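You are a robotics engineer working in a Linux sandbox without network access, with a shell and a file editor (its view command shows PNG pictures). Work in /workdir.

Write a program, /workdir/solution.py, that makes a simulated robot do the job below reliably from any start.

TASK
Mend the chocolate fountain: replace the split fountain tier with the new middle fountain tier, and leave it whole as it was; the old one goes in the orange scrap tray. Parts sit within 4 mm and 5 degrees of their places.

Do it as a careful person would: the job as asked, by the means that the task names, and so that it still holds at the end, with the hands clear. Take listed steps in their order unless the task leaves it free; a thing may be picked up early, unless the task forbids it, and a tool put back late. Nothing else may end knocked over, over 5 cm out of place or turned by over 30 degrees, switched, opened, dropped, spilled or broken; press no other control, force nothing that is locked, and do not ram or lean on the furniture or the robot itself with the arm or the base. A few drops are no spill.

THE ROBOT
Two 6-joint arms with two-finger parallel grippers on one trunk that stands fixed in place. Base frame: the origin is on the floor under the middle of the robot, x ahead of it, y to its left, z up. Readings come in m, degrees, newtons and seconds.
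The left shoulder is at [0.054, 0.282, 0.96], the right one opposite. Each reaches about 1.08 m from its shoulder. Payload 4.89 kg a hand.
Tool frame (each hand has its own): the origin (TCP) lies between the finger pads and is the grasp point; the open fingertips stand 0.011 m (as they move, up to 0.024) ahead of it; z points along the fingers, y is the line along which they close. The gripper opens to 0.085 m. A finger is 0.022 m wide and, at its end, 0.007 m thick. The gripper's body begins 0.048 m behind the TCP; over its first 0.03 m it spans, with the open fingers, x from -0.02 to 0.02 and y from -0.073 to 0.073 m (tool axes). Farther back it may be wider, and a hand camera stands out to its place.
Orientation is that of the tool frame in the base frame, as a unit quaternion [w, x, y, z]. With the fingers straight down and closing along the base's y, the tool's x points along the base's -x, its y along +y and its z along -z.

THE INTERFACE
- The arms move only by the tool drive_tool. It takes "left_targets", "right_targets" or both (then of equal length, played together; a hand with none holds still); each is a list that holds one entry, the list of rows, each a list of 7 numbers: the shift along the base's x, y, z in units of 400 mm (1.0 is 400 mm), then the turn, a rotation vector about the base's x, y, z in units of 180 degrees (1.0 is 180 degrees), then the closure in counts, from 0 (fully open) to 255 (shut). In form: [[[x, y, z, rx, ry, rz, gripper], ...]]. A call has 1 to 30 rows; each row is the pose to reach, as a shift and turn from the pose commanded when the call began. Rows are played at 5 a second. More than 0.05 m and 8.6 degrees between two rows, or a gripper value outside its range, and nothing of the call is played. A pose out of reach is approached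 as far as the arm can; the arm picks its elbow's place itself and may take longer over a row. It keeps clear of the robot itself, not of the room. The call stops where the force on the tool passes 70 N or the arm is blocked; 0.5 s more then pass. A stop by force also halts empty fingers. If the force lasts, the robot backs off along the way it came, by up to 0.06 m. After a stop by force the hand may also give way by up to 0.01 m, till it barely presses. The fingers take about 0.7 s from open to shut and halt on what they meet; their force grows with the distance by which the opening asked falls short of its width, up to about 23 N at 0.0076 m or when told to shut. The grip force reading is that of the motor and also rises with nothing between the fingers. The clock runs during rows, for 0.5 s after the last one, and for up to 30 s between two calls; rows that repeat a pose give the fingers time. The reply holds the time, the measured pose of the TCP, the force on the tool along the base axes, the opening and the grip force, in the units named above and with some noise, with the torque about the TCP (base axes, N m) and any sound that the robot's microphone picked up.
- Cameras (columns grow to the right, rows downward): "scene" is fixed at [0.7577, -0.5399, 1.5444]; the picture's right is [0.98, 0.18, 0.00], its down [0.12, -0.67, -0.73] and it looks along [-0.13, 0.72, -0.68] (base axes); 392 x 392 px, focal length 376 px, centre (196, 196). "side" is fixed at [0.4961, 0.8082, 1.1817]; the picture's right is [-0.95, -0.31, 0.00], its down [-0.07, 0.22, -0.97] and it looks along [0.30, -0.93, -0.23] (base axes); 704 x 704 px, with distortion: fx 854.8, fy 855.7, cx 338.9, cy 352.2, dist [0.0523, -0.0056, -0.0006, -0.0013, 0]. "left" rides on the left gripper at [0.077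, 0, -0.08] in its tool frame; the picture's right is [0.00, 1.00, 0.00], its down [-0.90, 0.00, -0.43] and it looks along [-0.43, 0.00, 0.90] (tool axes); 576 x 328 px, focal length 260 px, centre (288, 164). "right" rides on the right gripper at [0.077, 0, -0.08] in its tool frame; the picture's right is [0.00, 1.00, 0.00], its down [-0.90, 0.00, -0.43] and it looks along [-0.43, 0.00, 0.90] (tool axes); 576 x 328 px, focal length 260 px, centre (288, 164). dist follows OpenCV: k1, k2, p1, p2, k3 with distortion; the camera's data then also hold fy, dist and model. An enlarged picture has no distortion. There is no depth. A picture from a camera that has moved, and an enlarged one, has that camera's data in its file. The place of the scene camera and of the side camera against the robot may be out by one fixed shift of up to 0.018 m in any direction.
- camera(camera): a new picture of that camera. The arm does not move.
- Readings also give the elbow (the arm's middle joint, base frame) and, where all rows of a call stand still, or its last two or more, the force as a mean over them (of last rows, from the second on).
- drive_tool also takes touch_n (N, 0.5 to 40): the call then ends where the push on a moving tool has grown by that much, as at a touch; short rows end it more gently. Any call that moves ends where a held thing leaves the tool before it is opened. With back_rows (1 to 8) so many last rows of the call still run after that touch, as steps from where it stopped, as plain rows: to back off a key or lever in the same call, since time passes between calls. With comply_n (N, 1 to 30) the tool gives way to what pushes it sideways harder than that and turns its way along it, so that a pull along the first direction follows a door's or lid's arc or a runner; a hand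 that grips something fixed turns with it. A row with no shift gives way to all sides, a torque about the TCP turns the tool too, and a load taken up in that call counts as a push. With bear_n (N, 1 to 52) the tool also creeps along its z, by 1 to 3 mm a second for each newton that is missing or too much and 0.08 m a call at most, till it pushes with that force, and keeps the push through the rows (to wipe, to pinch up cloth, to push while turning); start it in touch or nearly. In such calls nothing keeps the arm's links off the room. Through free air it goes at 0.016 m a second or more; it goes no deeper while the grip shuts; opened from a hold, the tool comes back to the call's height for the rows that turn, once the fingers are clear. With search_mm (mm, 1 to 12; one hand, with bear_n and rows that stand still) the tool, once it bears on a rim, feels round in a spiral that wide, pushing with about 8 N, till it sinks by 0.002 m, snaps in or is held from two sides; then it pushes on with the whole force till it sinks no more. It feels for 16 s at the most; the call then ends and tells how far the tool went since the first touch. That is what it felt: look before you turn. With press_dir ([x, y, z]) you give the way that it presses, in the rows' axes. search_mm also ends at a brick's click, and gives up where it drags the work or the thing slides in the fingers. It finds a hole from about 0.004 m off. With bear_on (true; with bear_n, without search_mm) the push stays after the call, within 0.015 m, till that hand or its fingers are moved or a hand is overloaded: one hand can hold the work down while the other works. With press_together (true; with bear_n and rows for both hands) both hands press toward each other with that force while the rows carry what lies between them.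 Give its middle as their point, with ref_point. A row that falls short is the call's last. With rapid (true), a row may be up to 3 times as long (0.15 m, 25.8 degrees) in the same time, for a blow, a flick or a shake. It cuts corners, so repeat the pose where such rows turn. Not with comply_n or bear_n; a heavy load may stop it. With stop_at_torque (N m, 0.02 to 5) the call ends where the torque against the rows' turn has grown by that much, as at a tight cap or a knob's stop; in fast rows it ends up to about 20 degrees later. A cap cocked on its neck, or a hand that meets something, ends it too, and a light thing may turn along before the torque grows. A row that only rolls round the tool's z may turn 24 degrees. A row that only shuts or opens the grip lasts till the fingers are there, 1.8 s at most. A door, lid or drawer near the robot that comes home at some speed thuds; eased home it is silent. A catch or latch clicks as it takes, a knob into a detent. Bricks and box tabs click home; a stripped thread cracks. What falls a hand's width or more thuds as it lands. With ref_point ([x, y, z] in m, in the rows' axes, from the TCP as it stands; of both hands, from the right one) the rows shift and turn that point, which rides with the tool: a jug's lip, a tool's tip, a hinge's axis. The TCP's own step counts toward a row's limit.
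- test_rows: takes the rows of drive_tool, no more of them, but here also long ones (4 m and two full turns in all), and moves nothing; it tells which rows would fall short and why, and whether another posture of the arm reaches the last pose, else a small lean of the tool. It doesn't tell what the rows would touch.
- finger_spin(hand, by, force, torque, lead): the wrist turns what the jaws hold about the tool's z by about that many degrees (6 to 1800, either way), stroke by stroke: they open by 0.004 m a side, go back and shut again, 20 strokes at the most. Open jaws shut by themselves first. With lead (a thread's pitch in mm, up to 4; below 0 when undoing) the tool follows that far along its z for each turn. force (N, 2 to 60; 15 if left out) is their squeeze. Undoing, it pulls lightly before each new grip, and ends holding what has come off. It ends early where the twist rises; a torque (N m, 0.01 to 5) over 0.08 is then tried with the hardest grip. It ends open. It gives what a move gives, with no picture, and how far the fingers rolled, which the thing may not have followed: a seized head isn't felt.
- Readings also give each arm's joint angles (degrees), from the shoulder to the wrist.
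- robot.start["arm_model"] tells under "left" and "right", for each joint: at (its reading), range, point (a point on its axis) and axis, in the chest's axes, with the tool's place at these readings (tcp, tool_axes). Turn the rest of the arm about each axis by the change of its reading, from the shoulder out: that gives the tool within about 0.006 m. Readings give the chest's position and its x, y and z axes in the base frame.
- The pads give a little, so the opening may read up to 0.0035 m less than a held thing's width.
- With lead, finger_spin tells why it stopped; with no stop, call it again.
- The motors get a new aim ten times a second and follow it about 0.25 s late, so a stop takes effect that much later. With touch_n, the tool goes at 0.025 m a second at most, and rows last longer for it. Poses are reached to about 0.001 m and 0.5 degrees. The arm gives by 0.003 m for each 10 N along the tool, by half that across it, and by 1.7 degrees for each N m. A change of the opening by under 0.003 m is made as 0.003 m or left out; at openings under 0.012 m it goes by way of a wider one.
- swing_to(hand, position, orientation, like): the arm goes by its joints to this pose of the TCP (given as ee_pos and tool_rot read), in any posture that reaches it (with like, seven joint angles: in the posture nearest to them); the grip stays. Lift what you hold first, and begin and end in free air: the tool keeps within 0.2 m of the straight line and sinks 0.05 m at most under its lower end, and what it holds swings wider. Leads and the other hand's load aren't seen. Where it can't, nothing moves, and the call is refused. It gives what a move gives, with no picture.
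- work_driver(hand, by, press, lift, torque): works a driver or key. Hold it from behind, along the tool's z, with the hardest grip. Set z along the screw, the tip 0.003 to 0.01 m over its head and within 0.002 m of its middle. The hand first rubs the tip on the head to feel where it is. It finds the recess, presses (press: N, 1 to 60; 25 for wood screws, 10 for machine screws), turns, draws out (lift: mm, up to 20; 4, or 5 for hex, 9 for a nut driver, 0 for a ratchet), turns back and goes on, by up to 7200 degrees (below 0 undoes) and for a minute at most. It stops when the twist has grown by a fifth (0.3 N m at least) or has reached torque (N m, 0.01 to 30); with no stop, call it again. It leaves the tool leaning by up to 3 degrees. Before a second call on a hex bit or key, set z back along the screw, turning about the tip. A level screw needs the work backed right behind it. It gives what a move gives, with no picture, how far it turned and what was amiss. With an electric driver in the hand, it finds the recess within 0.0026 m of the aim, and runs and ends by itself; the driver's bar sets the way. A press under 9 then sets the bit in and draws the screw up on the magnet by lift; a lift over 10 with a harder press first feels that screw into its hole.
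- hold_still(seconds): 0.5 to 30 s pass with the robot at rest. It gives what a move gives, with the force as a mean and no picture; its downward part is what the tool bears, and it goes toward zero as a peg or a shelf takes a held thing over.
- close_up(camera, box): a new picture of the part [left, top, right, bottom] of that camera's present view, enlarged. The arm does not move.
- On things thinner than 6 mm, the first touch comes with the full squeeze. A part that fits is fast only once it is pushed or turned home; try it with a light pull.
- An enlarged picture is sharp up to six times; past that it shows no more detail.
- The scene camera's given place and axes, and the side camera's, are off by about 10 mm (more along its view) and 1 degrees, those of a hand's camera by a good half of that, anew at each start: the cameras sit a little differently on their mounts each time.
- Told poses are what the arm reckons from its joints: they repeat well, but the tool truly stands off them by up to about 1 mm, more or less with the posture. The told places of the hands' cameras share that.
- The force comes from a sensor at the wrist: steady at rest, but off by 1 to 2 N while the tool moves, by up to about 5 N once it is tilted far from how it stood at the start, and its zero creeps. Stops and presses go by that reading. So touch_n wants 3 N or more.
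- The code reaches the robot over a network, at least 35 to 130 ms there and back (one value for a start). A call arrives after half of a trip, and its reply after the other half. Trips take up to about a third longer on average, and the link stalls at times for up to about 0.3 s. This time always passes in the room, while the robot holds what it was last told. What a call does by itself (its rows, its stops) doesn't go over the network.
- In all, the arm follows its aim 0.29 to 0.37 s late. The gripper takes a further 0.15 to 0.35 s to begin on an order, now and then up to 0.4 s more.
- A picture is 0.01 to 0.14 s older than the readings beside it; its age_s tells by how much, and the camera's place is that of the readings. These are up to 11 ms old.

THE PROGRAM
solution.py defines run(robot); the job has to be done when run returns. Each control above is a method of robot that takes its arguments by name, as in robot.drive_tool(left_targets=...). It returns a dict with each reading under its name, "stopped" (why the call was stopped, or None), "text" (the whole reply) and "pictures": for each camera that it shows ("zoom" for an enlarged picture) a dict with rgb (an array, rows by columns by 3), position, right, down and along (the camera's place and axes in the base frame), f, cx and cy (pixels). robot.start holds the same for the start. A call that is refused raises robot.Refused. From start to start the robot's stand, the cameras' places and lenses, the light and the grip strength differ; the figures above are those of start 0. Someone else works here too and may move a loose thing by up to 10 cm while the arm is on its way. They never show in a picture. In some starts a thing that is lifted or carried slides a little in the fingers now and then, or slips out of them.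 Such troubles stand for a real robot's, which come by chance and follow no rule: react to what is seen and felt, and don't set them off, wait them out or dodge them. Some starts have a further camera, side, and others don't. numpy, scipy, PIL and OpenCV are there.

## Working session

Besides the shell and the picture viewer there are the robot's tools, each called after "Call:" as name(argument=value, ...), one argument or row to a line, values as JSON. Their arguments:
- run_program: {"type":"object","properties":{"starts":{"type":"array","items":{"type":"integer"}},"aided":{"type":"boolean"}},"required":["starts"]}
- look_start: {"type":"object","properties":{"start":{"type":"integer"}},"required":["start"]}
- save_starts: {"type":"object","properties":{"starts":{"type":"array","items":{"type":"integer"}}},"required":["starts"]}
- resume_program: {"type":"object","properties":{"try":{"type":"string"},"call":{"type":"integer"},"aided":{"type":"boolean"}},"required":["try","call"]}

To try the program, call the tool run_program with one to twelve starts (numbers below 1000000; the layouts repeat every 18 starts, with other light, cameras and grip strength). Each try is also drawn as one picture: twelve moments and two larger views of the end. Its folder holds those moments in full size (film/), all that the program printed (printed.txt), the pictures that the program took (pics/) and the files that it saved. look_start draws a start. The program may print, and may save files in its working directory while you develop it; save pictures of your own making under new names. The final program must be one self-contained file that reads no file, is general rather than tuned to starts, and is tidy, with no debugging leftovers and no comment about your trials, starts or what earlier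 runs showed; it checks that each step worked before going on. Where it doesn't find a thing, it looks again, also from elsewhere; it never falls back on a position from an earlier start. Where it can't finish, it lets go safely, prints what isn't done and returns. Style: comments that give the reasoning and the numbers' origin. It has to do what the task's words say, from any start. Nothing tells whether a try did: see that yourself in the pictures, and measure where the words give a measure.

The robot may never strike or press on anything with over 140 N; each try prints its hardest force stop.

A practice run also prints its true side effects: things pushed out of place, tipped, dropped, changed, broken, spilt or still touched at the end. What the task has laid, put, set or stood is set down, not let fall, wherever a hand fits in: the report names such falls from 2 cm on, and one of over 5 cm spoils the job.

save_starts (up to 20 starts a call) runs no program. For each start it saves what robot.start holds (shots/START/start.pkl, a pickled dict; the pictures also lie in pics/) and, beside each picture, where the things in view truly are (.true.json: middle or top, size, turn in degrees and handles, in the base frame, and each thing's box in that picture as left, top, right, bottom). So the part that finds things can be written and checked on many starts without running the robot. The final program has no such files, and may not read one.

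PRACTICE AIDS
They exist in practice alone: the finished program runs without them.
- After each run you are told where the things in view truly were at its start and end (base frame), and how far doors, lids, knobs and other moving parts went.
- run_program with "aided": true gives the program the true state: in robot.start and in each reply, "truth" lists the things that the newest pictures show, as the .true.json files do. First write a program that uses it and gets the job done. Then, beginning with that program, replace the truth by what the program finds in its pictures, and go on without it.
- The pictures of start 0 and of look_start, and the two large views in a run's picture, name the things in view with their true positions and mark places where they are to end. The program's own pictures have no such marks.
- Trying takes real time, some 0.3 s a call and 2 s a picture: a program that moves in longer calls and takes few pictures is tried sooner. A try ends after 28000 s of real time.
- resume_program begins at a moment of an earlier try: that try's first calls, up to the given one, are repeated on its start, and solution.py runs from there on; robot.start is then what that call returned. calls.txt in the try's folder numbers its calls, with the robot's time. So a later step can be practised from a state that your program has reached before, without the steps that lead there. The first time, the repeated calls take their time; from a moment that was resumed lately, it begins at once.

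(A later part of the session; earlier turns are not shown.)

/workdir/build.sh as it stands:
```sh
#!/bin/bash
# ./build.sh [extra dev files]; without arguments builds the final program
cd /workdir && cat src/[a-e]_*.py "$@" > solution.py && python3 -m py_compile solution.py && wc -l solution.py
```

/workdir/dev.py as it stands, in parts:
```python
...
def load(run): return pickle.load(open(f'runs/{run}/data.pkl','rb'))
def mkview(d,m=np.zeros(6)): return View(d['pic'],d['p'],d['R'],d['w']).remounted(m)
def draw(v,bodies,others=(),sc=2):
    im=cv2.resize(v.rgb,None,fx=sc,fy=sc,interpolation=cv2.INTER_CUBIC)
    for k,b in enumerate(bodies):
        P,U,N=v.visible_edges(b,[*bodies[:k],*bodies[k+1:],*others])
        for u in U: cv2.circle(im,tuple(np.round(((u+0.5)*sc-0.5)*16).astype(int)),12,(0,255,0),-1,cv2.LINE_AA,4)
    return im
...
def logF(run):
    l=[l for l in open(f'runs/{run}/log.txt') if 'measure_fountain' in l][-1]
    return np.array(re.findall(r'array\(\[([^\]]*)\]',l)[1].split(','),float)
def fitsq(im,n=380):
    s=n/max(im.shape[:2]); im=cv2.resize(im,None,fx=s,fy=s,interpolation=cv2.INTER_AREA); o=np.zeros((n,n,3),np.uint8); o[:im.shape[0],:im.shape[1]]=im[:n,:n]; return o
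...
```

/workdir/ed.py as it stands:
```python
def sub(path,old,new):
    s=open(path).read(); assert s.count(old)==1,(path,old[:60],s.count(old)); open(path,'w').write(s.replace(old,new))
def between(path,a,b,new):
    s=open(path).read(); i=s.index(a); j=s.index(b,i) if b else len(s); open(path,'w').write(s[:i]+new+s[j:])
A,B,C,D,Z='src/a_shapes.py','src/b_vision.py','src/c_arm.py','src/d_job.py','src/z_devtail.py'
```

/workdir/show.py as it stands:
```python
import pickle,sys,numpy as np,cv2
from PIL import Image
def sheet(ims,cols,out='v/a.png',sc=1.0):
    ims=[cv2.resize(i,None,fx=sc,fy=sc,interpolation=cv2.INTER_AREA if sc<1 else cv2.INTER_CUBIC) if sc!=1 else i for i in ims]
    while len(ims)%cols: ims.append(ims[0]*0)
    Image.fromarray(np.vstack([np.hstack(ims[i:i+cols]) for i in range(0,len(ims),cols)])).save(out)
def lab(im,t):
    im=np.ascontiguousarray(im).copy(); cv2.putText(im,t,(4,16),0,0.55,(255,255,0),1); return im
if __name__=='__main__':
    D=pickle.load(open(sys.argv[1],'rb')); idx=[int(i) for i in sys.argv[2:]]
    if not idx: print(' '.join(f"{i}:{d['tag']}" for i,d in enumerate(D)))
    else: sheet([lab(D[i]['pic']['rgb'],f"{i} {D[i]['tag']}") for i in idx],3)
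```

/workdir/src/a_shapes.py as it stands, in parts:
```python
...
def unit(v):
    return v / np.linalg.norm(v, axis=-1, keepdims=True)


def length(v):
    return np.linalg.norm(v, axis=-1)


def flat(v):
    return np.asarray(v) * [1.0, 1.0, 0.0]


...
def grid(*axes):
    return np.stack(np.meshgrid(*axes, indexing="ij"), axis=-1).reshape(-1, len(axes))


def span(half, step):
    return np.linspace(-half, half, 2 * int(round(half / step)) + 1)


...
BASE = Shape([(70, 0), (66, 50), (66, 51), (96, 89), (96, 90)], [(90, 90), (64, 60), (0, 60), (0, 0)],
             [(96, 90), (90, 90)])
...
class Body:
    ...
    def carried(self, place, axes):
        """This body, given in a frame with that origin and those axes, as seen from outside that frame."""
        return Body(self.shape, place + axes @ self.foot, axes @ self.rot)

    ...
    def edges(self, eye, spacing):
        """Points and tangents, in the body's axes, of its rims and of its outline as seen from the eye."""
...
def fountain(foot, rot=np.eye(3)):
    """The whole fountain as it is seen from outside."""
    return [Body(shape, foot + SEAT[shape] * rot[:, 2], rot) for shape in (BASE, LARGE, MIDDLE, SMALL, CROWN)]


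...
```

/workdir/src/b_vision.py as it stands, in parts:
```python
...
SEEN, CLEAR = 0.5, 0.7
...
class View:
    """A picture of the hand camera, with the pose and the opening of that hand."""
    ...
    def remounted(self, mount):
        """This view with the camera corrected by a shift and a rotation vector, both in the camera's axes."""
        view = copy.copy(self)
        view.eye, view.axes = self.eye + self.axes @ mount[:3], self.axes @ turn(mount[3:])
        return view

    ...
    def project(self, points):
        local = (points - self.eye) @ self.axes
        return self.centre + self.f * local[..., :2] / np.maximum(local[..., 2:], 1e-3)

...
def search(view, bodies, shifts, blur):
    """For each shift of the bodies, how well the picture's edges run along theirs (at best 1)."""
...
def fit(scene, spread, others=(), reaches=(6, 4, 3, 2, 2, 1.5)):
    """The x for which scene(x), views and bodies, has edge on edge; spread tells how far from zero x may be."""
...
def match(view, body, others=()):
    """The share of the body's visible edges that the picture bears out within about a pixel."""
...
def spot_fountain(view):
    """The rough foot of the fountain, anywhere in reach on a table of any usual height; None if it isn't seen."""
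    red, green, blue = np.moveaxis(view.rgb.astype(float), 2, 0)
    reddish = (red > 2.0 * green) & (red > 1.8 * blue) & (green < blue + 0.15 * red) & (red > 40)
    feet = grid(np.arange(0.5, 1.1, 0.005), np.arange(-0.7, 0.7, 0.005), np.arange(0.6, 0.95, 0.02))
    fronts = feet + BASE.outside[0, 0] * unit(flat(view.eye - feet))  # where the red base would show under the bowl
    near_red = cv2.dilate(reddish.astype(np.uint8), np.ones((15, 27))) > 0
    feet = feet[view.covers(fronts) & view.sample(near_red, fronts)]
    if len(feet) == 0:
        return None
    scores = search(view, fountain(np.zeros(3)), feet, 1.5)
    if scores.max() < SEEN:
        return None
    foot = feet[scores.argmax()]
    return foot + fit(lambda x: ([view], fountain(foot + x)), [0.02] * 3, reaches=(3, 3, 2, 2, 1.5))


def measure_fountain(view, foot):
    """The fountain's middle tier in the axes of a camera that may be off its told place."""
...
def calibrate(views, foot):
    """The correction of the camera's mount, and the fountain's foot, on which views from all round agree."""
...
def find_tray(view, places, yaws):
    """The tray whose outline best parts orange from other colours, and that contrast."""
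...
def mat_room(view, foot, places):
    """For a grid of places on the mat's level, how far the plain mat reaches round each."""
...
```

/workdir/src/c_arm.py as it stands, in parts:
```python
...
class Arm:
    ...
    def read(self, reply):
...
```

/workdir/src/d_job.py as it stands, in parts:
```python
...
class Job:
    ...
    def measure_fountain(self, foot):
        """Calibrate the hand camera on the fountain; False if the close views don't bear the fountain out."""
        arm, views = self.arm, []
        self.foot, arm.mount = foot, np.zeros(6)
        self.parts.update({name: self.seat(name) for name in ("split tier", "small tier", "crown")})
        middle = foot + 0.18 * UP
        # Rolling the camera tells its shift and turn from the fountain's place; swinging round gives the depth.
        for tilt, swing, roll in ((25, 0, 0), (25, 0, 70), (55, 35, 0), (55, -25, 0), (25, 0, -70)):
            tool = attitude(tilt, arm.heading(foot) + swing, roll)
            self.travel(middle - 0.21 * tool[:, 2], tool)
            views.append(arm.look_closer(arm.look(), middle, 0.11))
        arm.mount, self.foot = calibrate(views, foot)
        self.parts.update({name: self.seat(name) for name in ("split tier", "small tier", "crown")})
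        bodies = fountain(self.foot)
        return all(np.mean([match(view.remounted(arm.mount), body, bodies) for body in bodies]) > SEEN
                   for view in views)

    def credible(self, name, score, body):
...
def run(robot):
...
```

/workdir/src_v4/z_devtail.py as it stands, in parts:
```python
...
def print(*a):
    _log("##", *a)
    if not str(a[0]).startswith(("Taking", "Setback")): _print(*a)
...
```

```bash
cd /workdir && cat runs/023_start2009/calls.txt | cut -c1-110 | head -70; ls runs/023_start2009/pics | head -80; cat dev.py
```

```text
1 2.2 s drive_tool
2 3.7 s drive_tool
3 3.8 s camera
4 6.7 s drive_tool
5 6.8 s camera
6 6.8 s close_up
7 9.6 s drive_tool
8 9.7 s camera
9 9.8 s close_up
10 13.6 s drive_tool
11 13.7 s camera
12 13.8 s close_up
13 16.6 s drive_tool
14 16.9 s camera
15 17.0 s close_up
16 20.6 s drive_tool
17 20.7 s camera
18 20.8 s close_up
19 23.3 s drive_tool
20 25.9 s drive_tool
21 26.0 s camera
22 28.8 s drive_tool
23 28.9 s camera
24 29.0 s close_up
25 31.8 s drive_tool
26 31.9 s camera
27 32.0 s close_up
28 35.8 s drive_tool
29 35.9 s camera
30 36.0 s close_up
31 38.8 s drive_tool
32 38.8 s camera
33 38.9 s close_up
34 42.5 s drive_tool
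35 42.6 s camera
36 42.7 s close_up
37 46.9 s drive_tool
38 49.5 s drive_tool
39 49.6 s camera
40 53.5 s drive_tool
41 55.4 s drive_tool
42 55.5 s camera
43 58.7 s drive_tool
44 58.8 s camera
45 58.9 s close_up
46 61.7 s drive_tool
47 61.8 s camera
48 61.9 s close_up
49 65.7 s drive_tool
50 65.8 s camera
51 65.8 s close_up
52 68.6 s drive_tool
53 68.7 s camera
54 68.8 s close_up
55 72.4 s drive_tool
56 72.5 s camera
57 72.6 s close_up
58 75.1 s drive_tool
59 76.4 s drive_tool
000_left.json
000_left.png
000_right.json
000_right.png
000_scene.json
000_scene.png
000_side.json
000_side.png
003_left.json
003_left.png
006_left.json
006_left.png
007_zoom.json
007_zoom.png
009_left.json
009_left.png
010_zoom.json
010_zoom.png
013_left.json
013_left.png
014_zoom.json
014_zoom.png
016_left.json
016_left.png
017_zoom.json
017_zoom.png
020_left.json
020_left.png
021_zoom.json
021_zoom.png
025_left.json
025_left.png
027_left.json
027_left.png
028_zoom.json
028_zoom.png
031_left.json
031_left.png
032_zoom.json
032_zoom.png
034_left.json
034_left.png
035_zoom.json
035_zoom.png
038_left.json
038_left.png
039_zoom.json
039_zoom.png
041_left.json
041_left.png
042_zoom.json
042_zoom.png
046_right.json
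046_right.png
050_left.json
050_left.png
053_left.json
053_left.png
054_zoom.json
054_zoom.png
056_left.json
056_left.png
057_zoom.json
057_zoom.png
060_left.json
060_left.png
061_zoom.json
061_zoom.png
063_left.json
063_left.png
064_zoom.json
064_zoom.png
067_left.json
067_left.png
068_zoom.json
068_zoom.png
import sys,pickle,glob,time
for _f in sorted(glob.glob('/workdir/src/[a-e]_*.py')): exec(compile(open(_f).read(),_f,'exec'))
from show import sheet,lab
np.set_printoptions(precision=4,suppress=True,linewidth=170)
def load(run): return pickle.load(open(f'runs/{run}/data.pkl','rb'))
def mkview(d,m=np.zeros(6)): return View(d['pic'],d['p'],d['R'],d['w']).remounted(m)
def draw(v,bodies,others=(),sc=2):
    im=cv2.resize(v.rgb,None,fx=sc,fy=sc,interpolation=cv2.INTER_CUBIC)
    for k,b in enumerate(bodies):
        P,U,N=v.visible_edges(b,[*bodies[:k],*bodies[k+1:],*others])
        for u in U: cv2.circle(im,tuple(np.round(((u+0.5)*sc-0.5)*16).astype(int)),12,(0,255,0),-1,cv2.LINE_AA,4)
    return im
SH=dict(crown=CROWN,small=SMALL,split=MIDDLE,new=MIDDLE,large=LARGE)
def tbody(d,k): return Body(SH[k],np.array(d['truth'][k]['centre'])-UP*SH[k].height/2)
def tF(d): return np.round(np.array(d['truth']['large']['centre'])*[1,1,0],2)+UP*.749
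import re
def logF(run):
    l=[l for l in open(f'runs/{run}/log.txt') if 'measure_fountain' in l][-1]
    return np.array(re.findall(r'array\(\[([^\]]*)\]',l)[1].split(','),float)
def fitsq(im,n=380):
    s=n/max(im.shape[:2]); im=cv2.resize(im,None,fx=s,fy=s,interpolation=cv2.INTER_AREA); o=np.zeros((n,n,3),np.uint8); o[:im.shape[0],:im.shape[1]]=im[:n,:n]; return o
N={"crown":"fountain crown","small tier":"small fountain tier","split tier":"split fountain tier","new tier":"middle fountain tier"}
def sighting(run,i):
    return [d for d in pickle.load(open(f'runs/{run}/seen.pkl','rb')) if d[0]==i][-1]
def known(F,T,n):
    oth=[Body(AUGER,F+UP*SEAT[AUGER]),Body(BASE,F),Body(LARGE,F+UP*SEAT[LARGE])]+[Body(PARTS[k],np.array(T[N[k]]['centre'])-UP*PARTS[k].height/2) for k in N if k!=n and N[k] in T and T[N[k]]['tilt']<3]
    if 'orange scrap tray' in T: oth.append(Tray(flat(T['orange scrap tray']['top'])+F*UP,0))
    return oth
def tb(T,n): return Body(PARTS[n],np.array(T[N[n]]['centre'])-UP*PARTS[n].height/2)
```

```bash
cd /workdir && cat show.py; cat runs/023_start2009/pics/007_zoom.json; cat > t20.py <<'EOF'
from dev import *
import json
from PIL import Image
EYE=None
def pview(run,name,mount=np.zeros(6)):
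    j=json.load(open(f'runs/{run}/pics/{name}.json')); j['rgb']=np.array(Image.open(f'runs/{run}/pics/{name}.png').convert('RGB'))
    ax=np.c_[j['right'],j['down'],j['along']]
    c2t=np.c_[[0,1,0],[-.9,0,-.43],[-.43,0,.9]]
    return j,ax
if __name__=='__main__':
    ims=[fitsq(pview('023_start2009',n)[0]['rgb']) for n in ['003_left','007_zoom','010_zoom','014_zoom','017_zoom','021_zoom']]
    Image.fromarray(np.vstack([np.hstack(ims[:3]),np.hstack(ims[3:])])).save('v/a.png')
EOF
python3 t20.py
```

```text
import pickle,sys,numpy as np,cv2
from PIL import Image
def sheet(ims,cols,out='v/a.png',sc=1.0):
    ims=[cv2.resize(i,None,fx=sc,fy=sc,interpolation=cv2.INTER_AREA if sc<1 else cv2.INTER_CUBIC) if sc!=1 else i for i in ims]
    while len(ims)%cols: ims.append(ims[0]*0)
    Image.fromarray(np.vstack([np.hstack(ims[i:i+cols]) for i in range(0,len(ims),cols)])).save(out)
def lab(im,t):
    im=np.ascontiguousarray(im).copy(); cv2.putText(im,t,(4,16),0,0.55,(255,255,0),1); return im
if __name__=='__main__':
    D=pickle.load(open(sys.argv[1],'rb')); idx=[int(i) for i in sys.argv[2:]]
    if not idx: print(' '.join(f"{i}:{d['tag']}" for i,d in enumerate(D)))
    else: sheet([lab(D[i]['pic']['rgb'],f"{i} {D[i]['tag']}") for i in idx],3)
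{"position": [0.6495, 0.1987, 1.1486], "right": [0.1385, 0.9904, 0.0045], "down": [0.6284, -0.0914, 0.7725], "along": [0.7655, -0.1042, -0.635], "f": 441.4, "cx": 292.2, "cy": 248.1, "age_s": 0.022}
```

View /workdir/v/a.png

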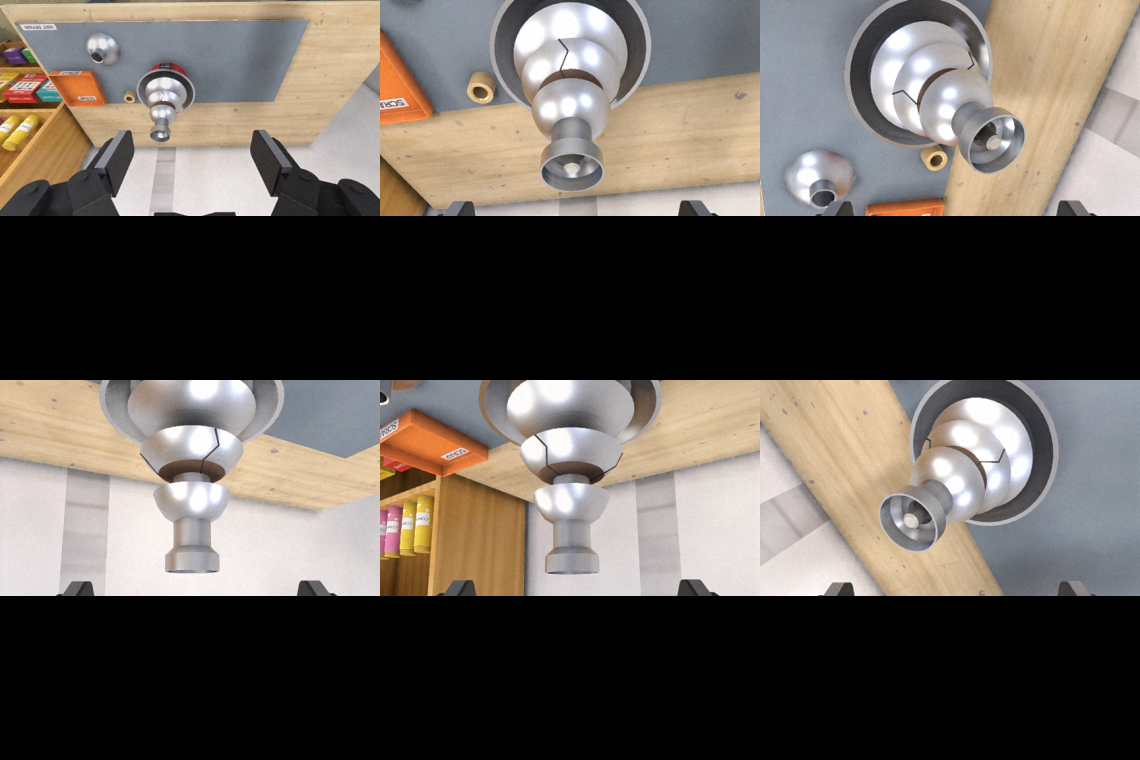

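```bash
cd /workdir && cat > t20.py <<'EOF'
from dev import *
import json,os
from PIL import Image
C2T=Rotation.from_matrix(np.c_[[0,1,0],[-.9,0,-.43],[-.43,0,.9]]).as_matrix()
def ppic(run,name):
    j=json.load(open(f'runs/{run}/pics/{name}.json')); j['rgb']=np.array(Image.open(f'runs/{run}/pics/{name}.png').convert('RGB')); return j
def pviews(run):
    out=[];tool=None
    for f in sorted(glob.glob(f'runs/{run}/pics/*.json')):
        n=os.path.basename(f)[:-5]
        if n.startswith('000') or 'true' in n or 'right' in n: continue
        j=ppic(run,n)
        if 'left' in n:
            tool=Rotation.from_matrix(np.c_[j['right'],j['down'],j['along']]).as_matrix()@C2T.T; tcp=j['position']-tool@[.077,0,-.08]
        out.append((n,View(j,tcp,tool,.085)))
    return out
if __name__=='__main__':
    V=pviews('023_start2009')
    for k in (0,11,22):
        foot=spot_fountain(V[k][1]); views=[v for n,v in V[k:k+11] if 'zoom' in n]
        mount,F=calibrate(views,foot); print(V[k][0],foot,F,mount*1e3)
        B=fountain(F)
        for v in views: print('  ',np.round([match(v.remounted(mount),b,B) for b in B],2), round(np.mean([match(v.remounted(mount),b,B) for b in B]),2), (measure_fountain(v,foot).carried(v.remounted(mount).eye,v.remounted(mount).axes).foot*1e3).round(1))
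        if k==0: sheet([draw(v.remounted(mount),B,sc=1) for v in views],2)
EOF
python3 t20.py
```

```text
003_left [0.8404 0.1715 0.7387] [0.8397 0.1702 0.7497] [-1.3584  7.3398 -8.48   -1.9366 -2.457  11.9226]
   [0.87 0.73 0.62 0.81 0.77] 0.76 [839.7 170.1 887.9]
   [0.86 0.75 0.56 0.77 0.72] 0.73 [839.8 170.2 887.5]
   [0.39 0.33 0.38 0.37 0.29] 0.35 [839.7 170.5 886.6]
   [0.41 0.43 0.76 0.64 0.53] 0.55 [839.2 170.9 888.4]
   [0.94 0.74 0.61 0.78 0.79] 0.77 [839.7 170.2 887.7]
025_left [0.839  0.1713 0.7373] [0.8402 0.1703 0.7494] [-0.9305  7.4701 -8.1245 -1.6361 -3.3252 12.636 ]
   [0.91 0.61 0.64 0.81 0.77] 0.75 [840.1 170.3 887.5]
   [0.85 0.76 0.54 0.77 0.74] 0.73 [840.2 170.2 887.3]
   [0.33 0.29 0.38 0.41 0.4 ] 0.36 [839.9 170.5 886.5]
   [0.28 0.24 0.63 0.59 0.48] 0.45 [840.  170.9 888.2]
   [0.92 0.75 0.57 0.76 0.75] 0.75 [840.  170.2 887.8]
050_left [0.8423 0.1722 0.741 ] [0.8401 0.1702 0.7494] [-1.3666  7.6414 -8.0943 -0.7892 -2.1435 10.9282]
   [0.86 0.59 0.61 0.79 0.77] 0.72 [839.9 170.  887.4]
   [0.82 0.77 0.52 0.76 0.75] 0.72 [840.2 170.1 887.4]
   [0.35 0.3  0.4  0.42 0.41] 0.38 [839.8 170.4 886.5]
   [0.37 0.32 0.76 0.68 0.61] 0.55 [839.6 170.8 888.1]
   [0.93 0.77 0.58 0.72 0.64] 0.73 [840.  170.3 887.7]
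```

View /workdir/v/a.png

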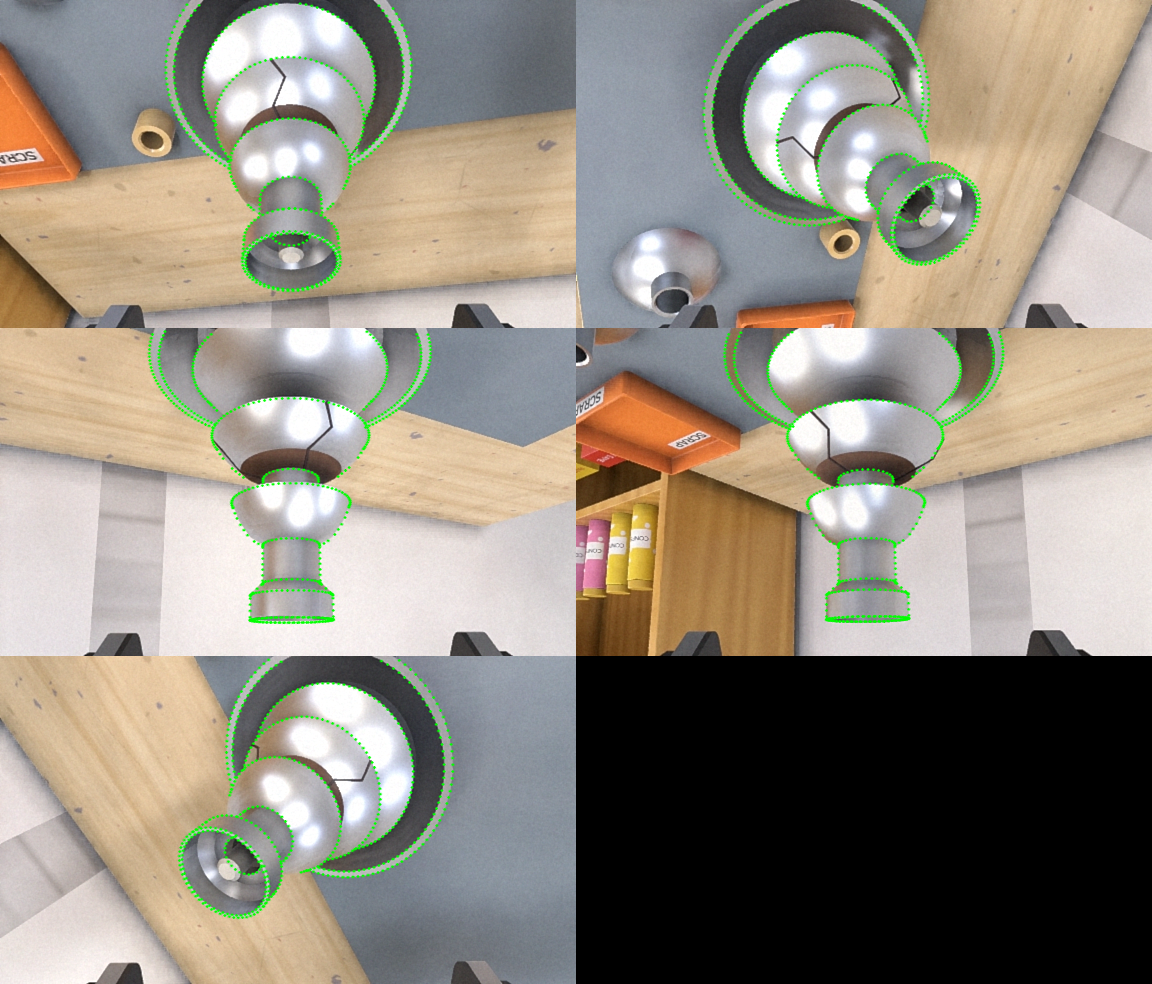

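```bash
cd /workdir && nproc && cat > t21.py <<'EOF'
import os
os.environ['OMP_NUM_THREADS']='1'; os.environ['OPENBLAS_NUM_THREADS']='1'
from t20 import *
import multiprocessing as mp
cv2.setNumThreads(1)
def first(run):
    out=[];tool=None
    for f in sorted(glob.glob(f'runs/{run}/pics/*.json')):
        n=os.path.basename(f)[:-5]
        if n.startswith('000') or 'true' in n or 'right' in n or 'scene' in n or 'side' in n: continue
        j=ppic(run,n)
        if 'left' in n:
            tool=Rotation.from_matrix(np.c_[j['right'],j['down'],j['along']]).as_matrix()@C2T.T; tcp=j['position']-tool@[.077,0,-.08]
        out.append((n,View(j,tcp,tool,.085)))
        if len(out)==11: break
    return out
def own(view,F):
    def scene(x):
        return [view],fountain(F+x)
    x=fit(scene,[.002]*3,reaches=(4,3,2,1.5)); B=fountain(F+x)
    return np.mean([match(view,b,B) for b in B]),length(x)*1e3
def one(run):
    try:
        V=first(run); foot=spot_fountain(V[0][1]); views=[v for n,v in V if 'zoom' in n]
        s0=search(V[0][1],fountain(np.zeros(3)),foot[None]+grid(*[span(.004,.002)]*3),1.5).max()
        mount,F=calibrate(views,foot); B=fountain(F); views=[v.remounted(mount) for v in views]
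        m=[np.mean([match(v,b,B) for b in B]) for v in views]; o=np.array([own(v,F) for v in views])
        wrong=np.mean([own(v,F+[.03,.02,0])[0] for v in views])
        return run,s0,min(m),np.mean(m),o[:,0].min(),o[:,1].max(),wrong,(F-[.84,np.round(F[1]/.05-.4)*.05+.02,.749])*1e3
    except Exception as e: return run,repr(e)
if __name__=='__main__':
    runs=sorted(r.split('/')[1] for p in ('017','018','020','021','022','023') for r in glob.glob(f'runs/{p}_*'))
    with mp.Pool(min(8,os.cpu_count())) as P: R=P.map(one,runs)
    print([r for r in R if len(r)==2]); R=[r for r in R if len(r)>2]
    A=np.array([r[1:7] for r in R]); print('spot, min, mean, ownmin, ownshift, wrong'); print(np.percentile(A,[0,5,25,50,95,100],axis=0).round(2))
    for r in sorted(R,key=lambda r:r[2])[:8]: print(r[0],np.round(r[1:7],2),r[7].round(1))
    E=np.array([r[7] for r in R]); print(E.mean(0),E.std(0),np.abs(E).max(0))
EOF
time python3 t21.py
grep -h "sight recognise\|recognise #" runs/01[78]*/log.txt runs/02[012]*/log.txt | grep " True " | sed -E 's/.*#[0-9]+ ([a-z ]+) True m([0-9.]+).* t([0-9]+)\.[0-9]( .*)?/\2 \1 t\3/' | sort -n | head -30 | tr '\n' ';'; grep -h "recognise #" runs/01[78]*/log.txt runs/02[012]*/log.txt | grep -c " True "
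```

```text
2
[]
spot, min, mean, ownmin, ownshift, wrong
[[0.79 0.35 0.62 0.57 0.23 0.07]
 [0.79 0.53 0.63 0.59 0.26 0.08]
 [0.81 0.59 0.67 0.63 0.33 0.09]
 [0.82 0.62 0.7  0.66 0.45 0.09]
 [0.85 0.68 0.74 0.71 0.85 0.11]
 [0.86 0.73 0.77 0.74 1.19 0.11]]
023_start2009 [0.81 0.35 0.63 0.66 1.19 0.09] [-0.3  0.2  0.7]
022_start114 [0.86 0.41 0.69 0.68 0.97 0.11] [ 0.2 -0.1  0.8]
022_start112 [0.79 0.48 0.65 0.63 0.67 0.07] [-1.1 -0.7  0.5]
021_start106 [0.79 0.53 0.63 0.57 0.62 0.09] [ 0.2  0.1 -0.2]
017_start45 [0.83 0.54 0.62 0.57 0.55 0.09] [1.3 0.3 0.5]
018_start48 [0.82 0.54 0.62 0.59 0.47 0.09] [0.9 0.7 0.4]
018_start49 [0.8  0.56 0.71 0.68 0.66 0.1 ] [ 0.5  0.8 -0.5]
022_start121 [0.79 0.57 0.7  0.67 0.73 0.1 ] [ 0.7 -1.4  0.6]
[0.0378 0.0169 0.2514] [0.6936 0.5858 0.5579] [1.4059 1.3633 1.5908]
0.51 crown t126;0.51 crown t177;0.52 crown t178;0.54 crown t177;0.54 crown t179;0.55 crown t179;0.57 small tier t3;0.59 crown t177;0.59 crown t179;0.60 crown t179;0.60 crown t179;0.61 crown t0;0.61 small tier t3;0.62 crown t0;0.62 crown t0;0.62 crown t51;0.62 new tier t0;0.62 new tier t0;0.62 new tier t122;0.63 crown t0;0.63 new tier t0;0.63 new tier t0;0.63 new tier t0;0.63 small tier t0;0.64 crown t0;0.64 crown t0;0.64 new tier t0;0.64 new tier t0;0.64 new tier t0;0.64 small tier t0;1289
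real	2m38.555s
user	4m36.133s
sys	0m8.369s
```

```bash
cd /workdir && cat > /tmp/e4.py <<'EOF'
import sys; sys.path.insert(0,'/workdir')
from ed import *
sub(D,'''        bodies = fountain(self.foot)
        return all(np.mean([match(view.remounted(arm.mount), body, bodies) for body in bodies]) > SEEN
                   for view in views)
''','''        # The views are judged together, since a single one is off by as much as the arm's told pose, 1 mm or 2 pixels.
        bodies = fountain(self.foot)
        return np.mean([match(view.remounted(arm.mount), body, bodies) for view in views for body in bodies]) > SEEN
''')
EOF
python3 /tmp/e4.py; cat > t22.py <<'EOF'
import os
os.environ['OMP_NUM_THREADS']='1'; os.environ['OPENBLAS_NUM_THREADS']='1'
from dev import *
import multiprocessing as mp
cv2.setNumThreads(1)
def one(run):
    try:
        D=load(run); F=logF(run); L=open(f'runs/{run}/log.txt').read()
        v=mkview(D[0]); r,g,b=np.moveaxis(v.rgb.astype(float),2,0)
        px=v.project(F+BASE.outside[0,0]*unit(flat(v.eye-F))).astype(int)
        box=np.s_[max(px[1]-7,0):px[1]+8,px[0]-13:px[0]+14]
        margin=np.minimum.reduce([r/(2*g+1e-6),r/(1.8*b+1e-6),(b+.15*r)/(g+1e-6),r/40])[box]
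        ratio=np.minimum(r/(g+1),r/(b+1))[box]
        i=int(re.search(r'look_for_tray #(\d+)',L)[1]); v=mkview(D[i],D[i]['m'])
        s,tray=find_tray(v,F+grid(span(.35,.008),span(.6,.008),[0.]),span(40,10))
        places=(F+grid(span(.25,.005),span(.5,.005),[0.])).reshape(101,-1,3); room=mat_room(v,F,places)
        m=re.search(r'recognise #\d+ new tier (\w+) m([\d.]+)',L)
        return run,(margin>1).sum(),np.sort(margin.ravel())[-3],np.sort(ratio.ravel())[-10],s,room[50,135]*1e3,room[50,159]*1e3,(room>.06).sum(),float(m[2]),v.rgb.mean()
    except Exception as e: return run,repr(e)
if __name__=='__main__':
    runs=sorted(r.split('/')[1] for p in ('01[4-8]','020','021','022') for r in glob.glob(f'runs/{p}_*'))
    with mp.Pool(2) as P: R=P.map(one,runs)
    print([r for r in R if len(r)==2][:5]); R=[r for r in R if len(r)>2]; print(len(R))
    A=np.array([r[1:] for r in R]); print('nred, margin, ratio, tray, room1, room2, area, newtier, bright'); print(np.percentile(A,[0,5,25,50,95,100],axis=0).round(2))
    for k in (1,3,4,5): print(k,[(R[i][0],round(A[i,k],2)) for i in np.argsort(A[:,k])[:4]])
EOF
time python3 t22.py
```

```text
[('014_start40', "FileNotFoundError(2, 'No such file or directory')"), ('015_start39', "FileNotFoundError(2, 'No such file or directory')"), ('016_start36', "FileNotFoundError(2, 'No such file or directory')")]
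48
nred, margin, ratio, tray, room1, room2, area, newtier, bright
[[   2.      1.      1.77    0.33   90.89  111.97 2191.      0.62   93.46]
 [  15.7     1.41    2.1     0.35   91.89  115.   2206.05    0.64   96.4 ]
 [  31.      1.48    2.64    0.37   94.88  115.   2231.75    0.69  110.42]
 [  50.5     1.52    3.09    0.39   96.89  115.   2253.      0.72  121.32]
 [  97.55    1.61    3.56    0.42  100.    116.97 2272.65    0.78  141.94]
 [ 140.      1.62    3.66    0.45  100.98  120.   2282.      0.8   150.35]]
1 [('017_start36', np.float64(1.0)), ('021_start107', np.float64(1.36)), ('022_start123', np.float64(1.41)), ('020_start57', np.float64(1.43))]
3 [('018_start52', np.float64(0.33)), ('021_start106', np.float64(0.34)), ('017_start36', np.float64(0.35)), ('020_start56', np.float64(0.35))]
4 [('021_start102', np.float64(90.89)), ('020_start57', np.float64(90.89)), ('021_start105', np.float64(91.89)), ('022_start120', np.float64(91.89))]
5 [('020_start62', np.float64(111.97)), ('017_start42', np.float64(115.0)), ('017_start44', np.float64(115.0)), ('017_start40', np.float64(115.0))]
real	0m32.442s
user	0m56.843s
sys	0m3.360s
```

```bash
cd /workdir && cat > /tmp/e5.py <<'EOF'
import sys; sys.path.insert(0,'/workdir')
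from ed import *
sub(B,'''    reddish = (red > 2.0 * green) & (red > 1.8 * blue) & (green < blue + 0.15 * red) & (red > 40)
''','''    # Red, unlike orange or wood, has about as little green as blue.  The colour only narrows the search for edges.
    reddish = (red > 1.5 * np.maximum(green, blue) + 10) & (green < blue + 0.2 * red)
''')
EOF
python3 /tmp/e5.py; cat > t23.py <<'EOF'
import os
os.environ['OMP_NUM_THREADS']='1'; os.environ['OPENBLAS_NUM_THREADS']='1'
from t21 import *
def one(run):
    v=first(run)[0][1]; n=int(run.split('start')[1]); F=np.array([.84,[.22,.12,.17][n%3],.749])
    r,g,b=np.moveaxis(v.rgb.astype(float),2,0)
    px=v.project(F+BASE.outside[0,0]*unit(flat(v.eye-F))).astype(int)
    box=np.s_[max(px[1]-12,0):px[1]+13,px[0]-18:px[0]+19]
    red=(r>1.5*np.maximum(g,b)+10)&(g<b+.2*r)
    t=time.process_time(); f=spot_fountain(v); t=time.process_time()-t
    return run,red[box].sum(),t,999 if f is None else length(f-F)*1e3
if __name__=='__main__':
    runs=sorted(r.split('/')[1] for p in ('017','018','020','021','022','023') for r in glob.glob(f'runs/{p}_*'))
    with mp.Pool(2) as P: R=P.map(one,runs)
    A=np.array([r[1:] for r in R]); print(len(R),'nred, time, err'); print(np.percentile(A,[0,5,25,50,95,100],axis=0).round(2))
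    print([(R[i][0],A[i,0]) for i in np.argsort(A[:,0])[:4]])
EOF
time python3 t23.py
```

```text
60 nred, time, err
[[ 87.     1.65   1.28]
 [102.9    1.68   3.89]
 [132.5    1.85   7.54]
 [159.5    1.93   8.97]
 [231.65   2.29  15.71]
 [259.     2.36  22.49]]
[('020_start59', np.float64(87.0)), ('017_start35', np.float64(96.0)), ('022_start113', np.float64(101.0)), ('018_start50', np.float64(103.0))]
real	1m9.658s
user	2m1.049s
sys	0m3.766s
```

Call:
save_starts(
  starts=[3000,3001,3002,3003,3004,3005,3006,3007,3008,3009,3010,3011,3012,3013,3014,3015,3016,3017,3018,3019],
)

```text
shots/3000: start.pkl, pics/000_scene.true.json, pics/000_right.true.json, pics/000_left.true.json, pics/000_side.true.json
shots/3001: start.pkl, pics/000_scene.true.json, pics/000_right.true.json, pics/000_left.true.json, pics/000_side.true.json
shots/3002: start.pkl, pics/000_scene.true.json, pics/000_right.true.json, pics/000_left.true.json, pics/000_side.true.json
shots/3003: start.pkl, pics/000_scene.true.json, pics/000_right.true.json, pics/000_left.true.json, pics/000_side.true.json
shots/3004: start.pkl, pics/000_scene.true.json, pics/000_right.true.json, pics/000_left.true.json, pics/000_side.true.json
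shots/3005: start.pkl, pics/000_scene.true.json, pics/000_right.true.json, pics/000_left.true.json, pics/000_side.true.json
shots/3006: start.pkl, pics/000_scene.true.json, pics/000_right.true.json, pics/000_left.true.json, pics/000_side.true.json
shots/3007: start.pkl, pics/000_scene.true.json, pics/000_right.true.json, pics/000_left.true.json, pics/000_side.true.json
shots/3008: start.pkl, pics/000_scene.true.json, pics/000_right.true.json, pics/000_left.true.json, pics/000_side.true.json
shots/3009: start.pkl, pics/000_scene.true.json, pics/000_right.true.json, pics/000_left.true.json, pics/000_side.true.json
shots/3010: start.pkl, pics/000_scene.true.json, pics/000_right.true.json, pics/000_left.true.json, pics/000_side.true.json
shots/3011: start.pkl, pics/000_scene.true.json, pics/000_right.true.json, pics/000_left.true.json, pics/000_side.true.json
shots/3012: start.pkl, pics/000_scene.true.json, pics/000_right.true.json, pics/000_left.true.json, pics/000_side.true.json
shots/3013: start.pkl, pics/000_scene.true.json, pics/000_right.true.json, pics/000_left.true.json, pics/000_side.true.json
shots/3014: start.pkl, pics/000_scene.true.json, pics/000_right.true.json, pics/000_left.true.json, pics/000_side.true.json
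shots/3015: start.pkl, pics/000_scene.true.json, pics/000_right.true.json, pics/000_left.true.json, pics/000_side.true.json
shots/3016: start.pkl, pics/000_scene.true.json, pics/000_right.true.json, pics/000_left.true.json, pics/000_side.true.json
shots/3017: start.pkl, pics/000_scene.true.json, pics/000_right.true.json, pics/000_left.true.json, pics/000_side.true.json
shots/3018: start.pkl, pics/000_scene.true.json, pics/000_right.true.json, pics/000_left.true.json, pics/000_side.true.json
shots/3019: start.pkl, pics/000_scene.true.json, pics/000_right.true.json, pics/000_left.true.json, pics/000_side.true.json
```

Call:
save_starts(
  starts=[3020,3021,3022,3023,3024,3025,3026,3027,3028,3029,3030,3031,3032,3033,3034,3035,3036,3037,3038,3039],
)

```text
shots/3020: start.pkl, pics/000_scene.true.json, pics/000_right.true.json, pics/000_left.true.json, pics/000_side.true.json
shots/3021: start.pkl, pics/000_scene.true.json, pics/000_right.true.json, pics/000_left.true.json, pics/000_side.true.json
shots/3022: start.pkl, pics/000_scene.true.json, pics/000_right.true.json, pics/000_left.true.json, pics/000_side.true.json
shots/3023: start.pkl, pics/000_scene.true.json, pics/000_right.true.json, pics/000_left.true.json, pics/000_side.true.json
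shots/3024: start.pkl, pics/000_scene.true.json, pics/000_right.true.json, pics/000_left.true.json, pics/000_side.true.json
shots/3025: start.pkl, pics/000_scene.true.json, pics/000_right.true.json, pics/000_left.true.json, pics/000_side.true.json
shots/3026: start.pkl, pics/000_scene.true.json, pics/000_right.true.json, pics/000_left.true.json, pics/000_side.true.json
shots/3027: start.pkl, pics/000_scene.true.json, pics/000_right.true.json, pics/000_left.true.json, pics/000_side.true.json
shots/3028: start.pkl, pics/000_scene.true.json, pics/000_right.true.json, pics/000_left.true.json, pics/000_side.true.json
shots/3029: start.pkl, pics/000_scene.true.json, pics/000_right.true.json, pics/000_left.true.json, pics/000_side.true.json
shots/3030: start.pkl, pics/000_scene.true.json, pics/000_right.true.json, pics/000_left.true.json, pics/000_side.true.json
shots/3031: start.pkl, pics/000_scene.true.json, pics/000_right.true.json, pics/000_left.true.json, pics/000_side.true.json
shots/3032: start.pkl, pics/000_scene.true.json, pics/000_right.true.json, pics/000_left.true.json, pics/000_side.true.json
shots/3033: start.pkl, pics/000_scene.true.json, pics/000_right.true.json, pics/000_left.true.json, pics/000_side.true.json
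shots/3034: start.pkl, pics/000_scene.true.json, pics/000_right.true.json, pics/000_left.true.json, pics/000_side.true.json
shots/3035: start.pkl, pics/000_scene.true.json, pics/000_right.true.json, pics/000_left.true.json, pics/000_side.true.json
shots/3036: start.pkl, pics/000_scene.true.json, pics/000_right.true.json, pics/000_left.true.json, pics/000_side.true.json
shots/3037: start.pkl, pics/000_scene.true.json, pics/000_right.true.json, pics/000_left.true.json, pics/000_side.true.json
shots/3038: start.pkl, pics/000_scene.true.json, pics/000_right.true.json, pics/000_left.true.json, pics/000_side.true.json
shots/3039: start.pkl, pics/000_scene.true.json, pics/000_right.true.json, pics/000_left.true.json, pics/000_side.true.json
```

Call:
save_starts(
  starts=[3040,3041,3042,3043,3044,3045,3046,3047,3048,3049,3050,3051,3052,3053,3054,3055,3056,3057,3058,3059],
)

```text
shots/3040: start.pkl, pics/000_scene.true.json, pics/000_right.true.json, pics/000_left.true.json, pics/000_side.true.json
shots/3041: start.pkl, pics/000_scene.true.json, pics/000_right.true.json, pics/000_left.true.json, pics/000_side.true.json
shots/3042: start.pkl, pics/000_scene.true.json, pics/000_right.true.json, pics/000_left.true.json, pics/000_side.true.json
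shots/3043: start.pkl, pics/000_scene.true.json, pics/000_right.true.json, pics/000_left.true.json, pics/000_side.true.json
shots/3044: start.pkl, pics/000_scene.true.json, pics/000_right.true.json, pics/000_left.true.json, pics/000_side.true.json
shots/3045: start.pkl, pics/000_scene.true.json, pics/000_right.true.json, pics/000_left.true.json, pics/000_side.true.json
shots/3046: start.pkl, pics/000_scene.true.json, pics/000_right.true.json, pics/000_left.true.json, pics/000_side.true.json
shots/3047: start.pkl, pics/000_scene.true.json, pics/000_right.true.json, pics/000_left.true.json, pics/000_side.true.json
shots/3048: start.pkl, pics/000_scene.true.json, pics/000_right.true.json, pics/000_left.true.json, pics/000_side.true.json
shots/3049: start.pkl, pics/000_scene.true.json, pics/000_right.true.json, pics/000_left.true.json, pics/000_side.true.json
shots/3050: start.pkl, pics/000_scene.true.json, pics/000_right.true.json, pics/000_left.true.json, pics/000_side.true.json
shots/3051: start.pkl, pics/000_scene.true.json, pics/000_right.true.json, pics/000_left.true.json, pics/000_side.true.json
shots/3052: start.pkl, pics/000_scene.true.json, pics/000_right.true.json, pics/000_left.true.json, pics/000_side.true.json
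shots/3053: start.pkl, pics/000_scene.true.json, pics/000_right.true.json, pics/000_left.true.json, pics/000_side.true.json
shots/3054: start.pkl, pics/000_scene.true.json, pics/000_right.true.json, pics/000_left.true.json, pics/000_side.true.json
shots/3055: start.pkl, pics/000_scene.true.json, pics/000_right.true.json, pics/000_left.true.json, pics/000_side.true.json
shots/3056: start.pkl, pics/000_scene.true.json, pics/000_right.true.json, pics/000_left.true.json, pics/000_side.true.json
shots/3057: start.pkl, pics/000_scene.true.json, pics/000_right.true.json, pics/000_left.true.json, pics/000_side.true.json
shots/3058: start.pkl, pics/000_scene.true.json, pics/000_right.true.json, pics/000_left.true.json, pics/000_side.true.json
shots/3059: start.pkl, pics/000_scene.true.json, pics/000_right.true.json, pics/000_left.true.json, pics/000_side.true.json
```

Call:
save_starts(
  starts=[3060,3061,3062,3063,3064,3065,3066,3067,3068,3069,3070,3071,3072,3073,3074,3075,3076,3077,3078,3079],
)

```text
shots/3060: start.pkl, pics/000_scene.true.json, pics/000_right.true.json, pics/000_left.true.json, pics/000_side.true.json
shots/3061: start.pkl, pics/000_scene.true.json, pics/000_right.true.json, pics/000_left.true.json, pics/000_side.true.json
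shots/3062: start.pkl, pics/000_scene.true.json, pics/000_right.true.json, pics/000_left.true.json, pics/000_side.true.json
shots/3063: start.pkl, pics/000_scene.true.json, pics/000_right.true.json, pics/000_left.true.json, pics/000_side.true.json
shots/3064: start.pkl, pics/000_scene.true.json, pics/000_right.true.json, pics/000_left.true.json, pics/000_side.true.json
shots/3065: start.pkl, pics/000_scene.true.json, pics/000_right.true.json, pics/000_left.true.json, pics/000_side.true.json
shots/3066: start.pkl, pics/000_scene.true.json, pics/000_right.true.json, pics/000_left.true.json, pics/000_side.true.json
shots/3067: start.pkl, pics/000_scene.true.json, pics/000_right.true.json, pics/000_left.true.json, pics/000_side.true.json
shots/3068: start.pkl, pics/000_scene.true.json, pics/000_right.true.json, pics/000_left.true.json, pics/000_side.true.json
shots/3069: start.pkl, pics/000_scene.true.json, pics/000_right.true.json, pics/000_left.true.json, pics/000_side.true.json
shots/3070: start.pkl, pics/000_scene.true.json, pics/000_right.true.json, pics/000_left.true.json, pics/000_side.true.json
shots/3071: start.pkl, pics/000_scene.true.json, pics/000_right.true.json, pics/000_left.true.json, pics/000_side.true.json
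shots/3072: start.pkl, pics/000_scene.true.json, pics/000_right.true.json, pics/000_left.true.json, pics/000_side.true.json
shots/3073: start.pkl, pics/000_scene.true.json, pics/000_right.true.json, pics/000_left.true.json, pics/000_side.true.json
shots/3074: start.pkl, pics/000_scene.true.json, pics/000_right.true.json, pics/000_left.true.json, pics/000_side.true.json
shots/3075: start.pkl, pics/000_scene.true.json, pics/000_right.true.json, pics/000_left.true.json, pics/000_side.true.json
shots/3076: start.pkl, pics/000_scene.true.json, pics/000_right.true.json, pics/000_left.true.json, pics/000_side.true.json
shots/3077: start.pkl, pics/000_scene.true.json, pics/000_right.true.json, pics/000_left.true.json, pics/000_side.true.json
shots/3078: start.pkl, pics/000_scene.true.json, pics/000_right.true.json, pics/000_left.true.json, pics/000_side.true.json
shots/3079: start.pkl, pics/000_scene.true.json, pics/000_right.true.json, pics/000_left.true.json, pics/000_side.true.json
```

Call:
save_starts(
  starts=[3080,3081,3082,3083,3084,3085,3086,3087,3088,3089,3090,3091,3092,3093,3094,3095,3096,3097,3098,3099],
)

```text
shots/3080: start.pkl, pics/000_scene.true.json, pics/000_right.true.json, pics/000_left.true.json, pics/000_side.true.json
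shots/3081: start.pkl, pics/000_scene.true.json, pics/000_right.true.json, pics/000_left.true.json, pics/000_side.true.json
shots/3082: start.pkl, pics/000_scene.true.json, pics/000_right.true.json, pics/000_left.true.json, pics/000_side.true.json
shots/3083: start.pkl, pics/000_scene.true.json, pics/000_right.true.json, pics/000_left.true.json, pics/000_side.true.json
shots/3084: start.pkl, pics/000_scene.true.json, pics/000_right.true.json, pics/000_left.true.json, pics/000_side.true.json
shots/3085: start.pkl, pics/000_scene.true.json, pics/000_right.true.json, pics/000_left.true.json, pics/000_side.true.json
shots/3086: start.pkl, pics/000_scene.true.json, pics/000_right.true.json, pics/000_left.true.json, pics/000_side.true.json
shots/3087: start.pkl, pics/000_scene.true.json, pics/000_right.true.json, pics/000_left.true.json, pics/000_side.true.json
shots/3088: start.pkl, pics/000_scene.true.json, pics/000_right.true.json, pics/000_left.true.json, pics/000_side.true.json
shots/3089: start.pkl, pics/000_scene.true.json, pics/000_right.true.json, pics/000_left.true.json, pics/000_side.true.json
shots/3090: start.pkl, pics/000_scene.true.json, pics/000_right.true.json, pics/000_left.true.json, pics/000_side.true.json
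shots/3091: start.pkl, pics/000_scene.true.json, pics/000_right.true.json, pics/000_left.true.json, pics/000_side.true.json
shots/3092: start.pkl, pics/000_scene.true.json, pics/000_right.true.json, pics/000_left.true.json, pics/000_side.true.json
shots/3093: start.pkl, pics/000_scene.true.json, pics/000_right.true.json, pics/000_left.true.json, pics/000_side.true.json
shots/3094: start.pkl, pics/000_scene.true.json, pics/000_right.true.json, pics/000_left.true.json, pics/000_side.true.json
shots/3095: start.pkl, pics/000_scene.true.json, pics/000_right.true.json, pics/000_left.true.json, pics/000_side.true.json
shots/3096: start.pkl, pics/000_scene.true.json, pics/000_right.true.json, pics/000_left.true.json, pics/000_side.true.json
shots/3097: start.pkl, pics/000_scene.true.json, pics/000_right.true.json, pics/000_left.true.json, pics/000_side.true.json
shots/3098: start.pkl, pics/000_scene.true.json, pics/000_right.true.json, pics/000_left.true.json, pics/000_side.true.json
shots/3099: start.pkl, pics/000_scene.true.json, pics/000_right.true.json, pics/000_left.true.json, pics/000_side.true.json
```

```bash
cd /workdir && cat > t24.py <<'EOF'
from dev import *
rows=[];ims={}
for s in range(3000,3100):
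    S=pickle.load(open(f'shots/{s}/start.pkl','rb')); p=S['pictures']['left']; im=p['rgb'].astype(np.float32); ims[s]=p['rgb']
    g=im.mean(2); hp=g-cv2.GaussianBlur(g,(0,0),1.2); noise=np.median(np.abs(hp))
    gs=cv2.GaussianBlur(g,(0,0),.5); gl=cv2.GaussianBlur(g,(0,0),2)
    mag=lambda a:np.percentile(np.hypot(cv2.Sobel(a,5,1,0),cv2.Sobel(a,5,0,1)),99.5)
    m=im.mean((0,1)); tool=S['left_ee_pos']
    rows.append((s,g.mean(),noise/g.mean()*100,mag(gs)/mag(gl),m[0]/m[2],m[1]**2/m[0]/m[2],p['f'],(im.min(2)>250).mean()*100,(im.max(2)-im.min(2)).mean()/g.mean(),*S['chest position'],*tool))
A=np.array(rows); names='bright noise sharp warm green f blown sat cx cy cz tx ty tz'.split(); pick=[]
for k,n in enumerate(names):
    o=np.argsort(A[:,k+1]); print(n,np.percentile(A[:,k+1],[0,50,100]).round(3),A[o[:2],0].astype(int),A[o[-2:],0].astype(int))
pickle.dump(ims,open('/tmp/ims.pkl','wb'))
EOF
python3 t24.py
```

```text
bright [ 87.191 120.835 169.895] [3069 3036] [3092 3039]
noise [0.645 1.139 2.26 ] [3026 3041] [3069 3066]
sharp [1.692 2.171 2.61 ] [3004 3054] [3066 3093]
warm [1.073 1.299 1.501] [3084 3089] [3053 3079]
green [1.038 1.088 1.177] [3046 3093] [3027 3032]
f [259.7 259.7 259.7] [3000 3001] [3098 3099]
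blown [0.    0.092 1.591] [3001 3007] [3090 3039]
sat [0.203 0.291 0.402] [3039 3052] [3053 3079]
cx [-0.  0.  0.] [3086 3037] [3094 3065]
cy [-0.  0.  0.] [3076 3002] [3083 3071]
cz [0.96 0.96 0.96] [3016 3053] [3085 3067]
tx [0.407 0.486 0.602] [3056 3045] [3077 3012]
ty [0.172 0.284 0.439] [3040 3076] [3087 3075]
tz [1.157 1.208 1.267] [3072 3021] [3067 3018]
```

```bash
cd /workdir && ./build.sh src/z_devtail.py
```

```text
1405 solution.py
```

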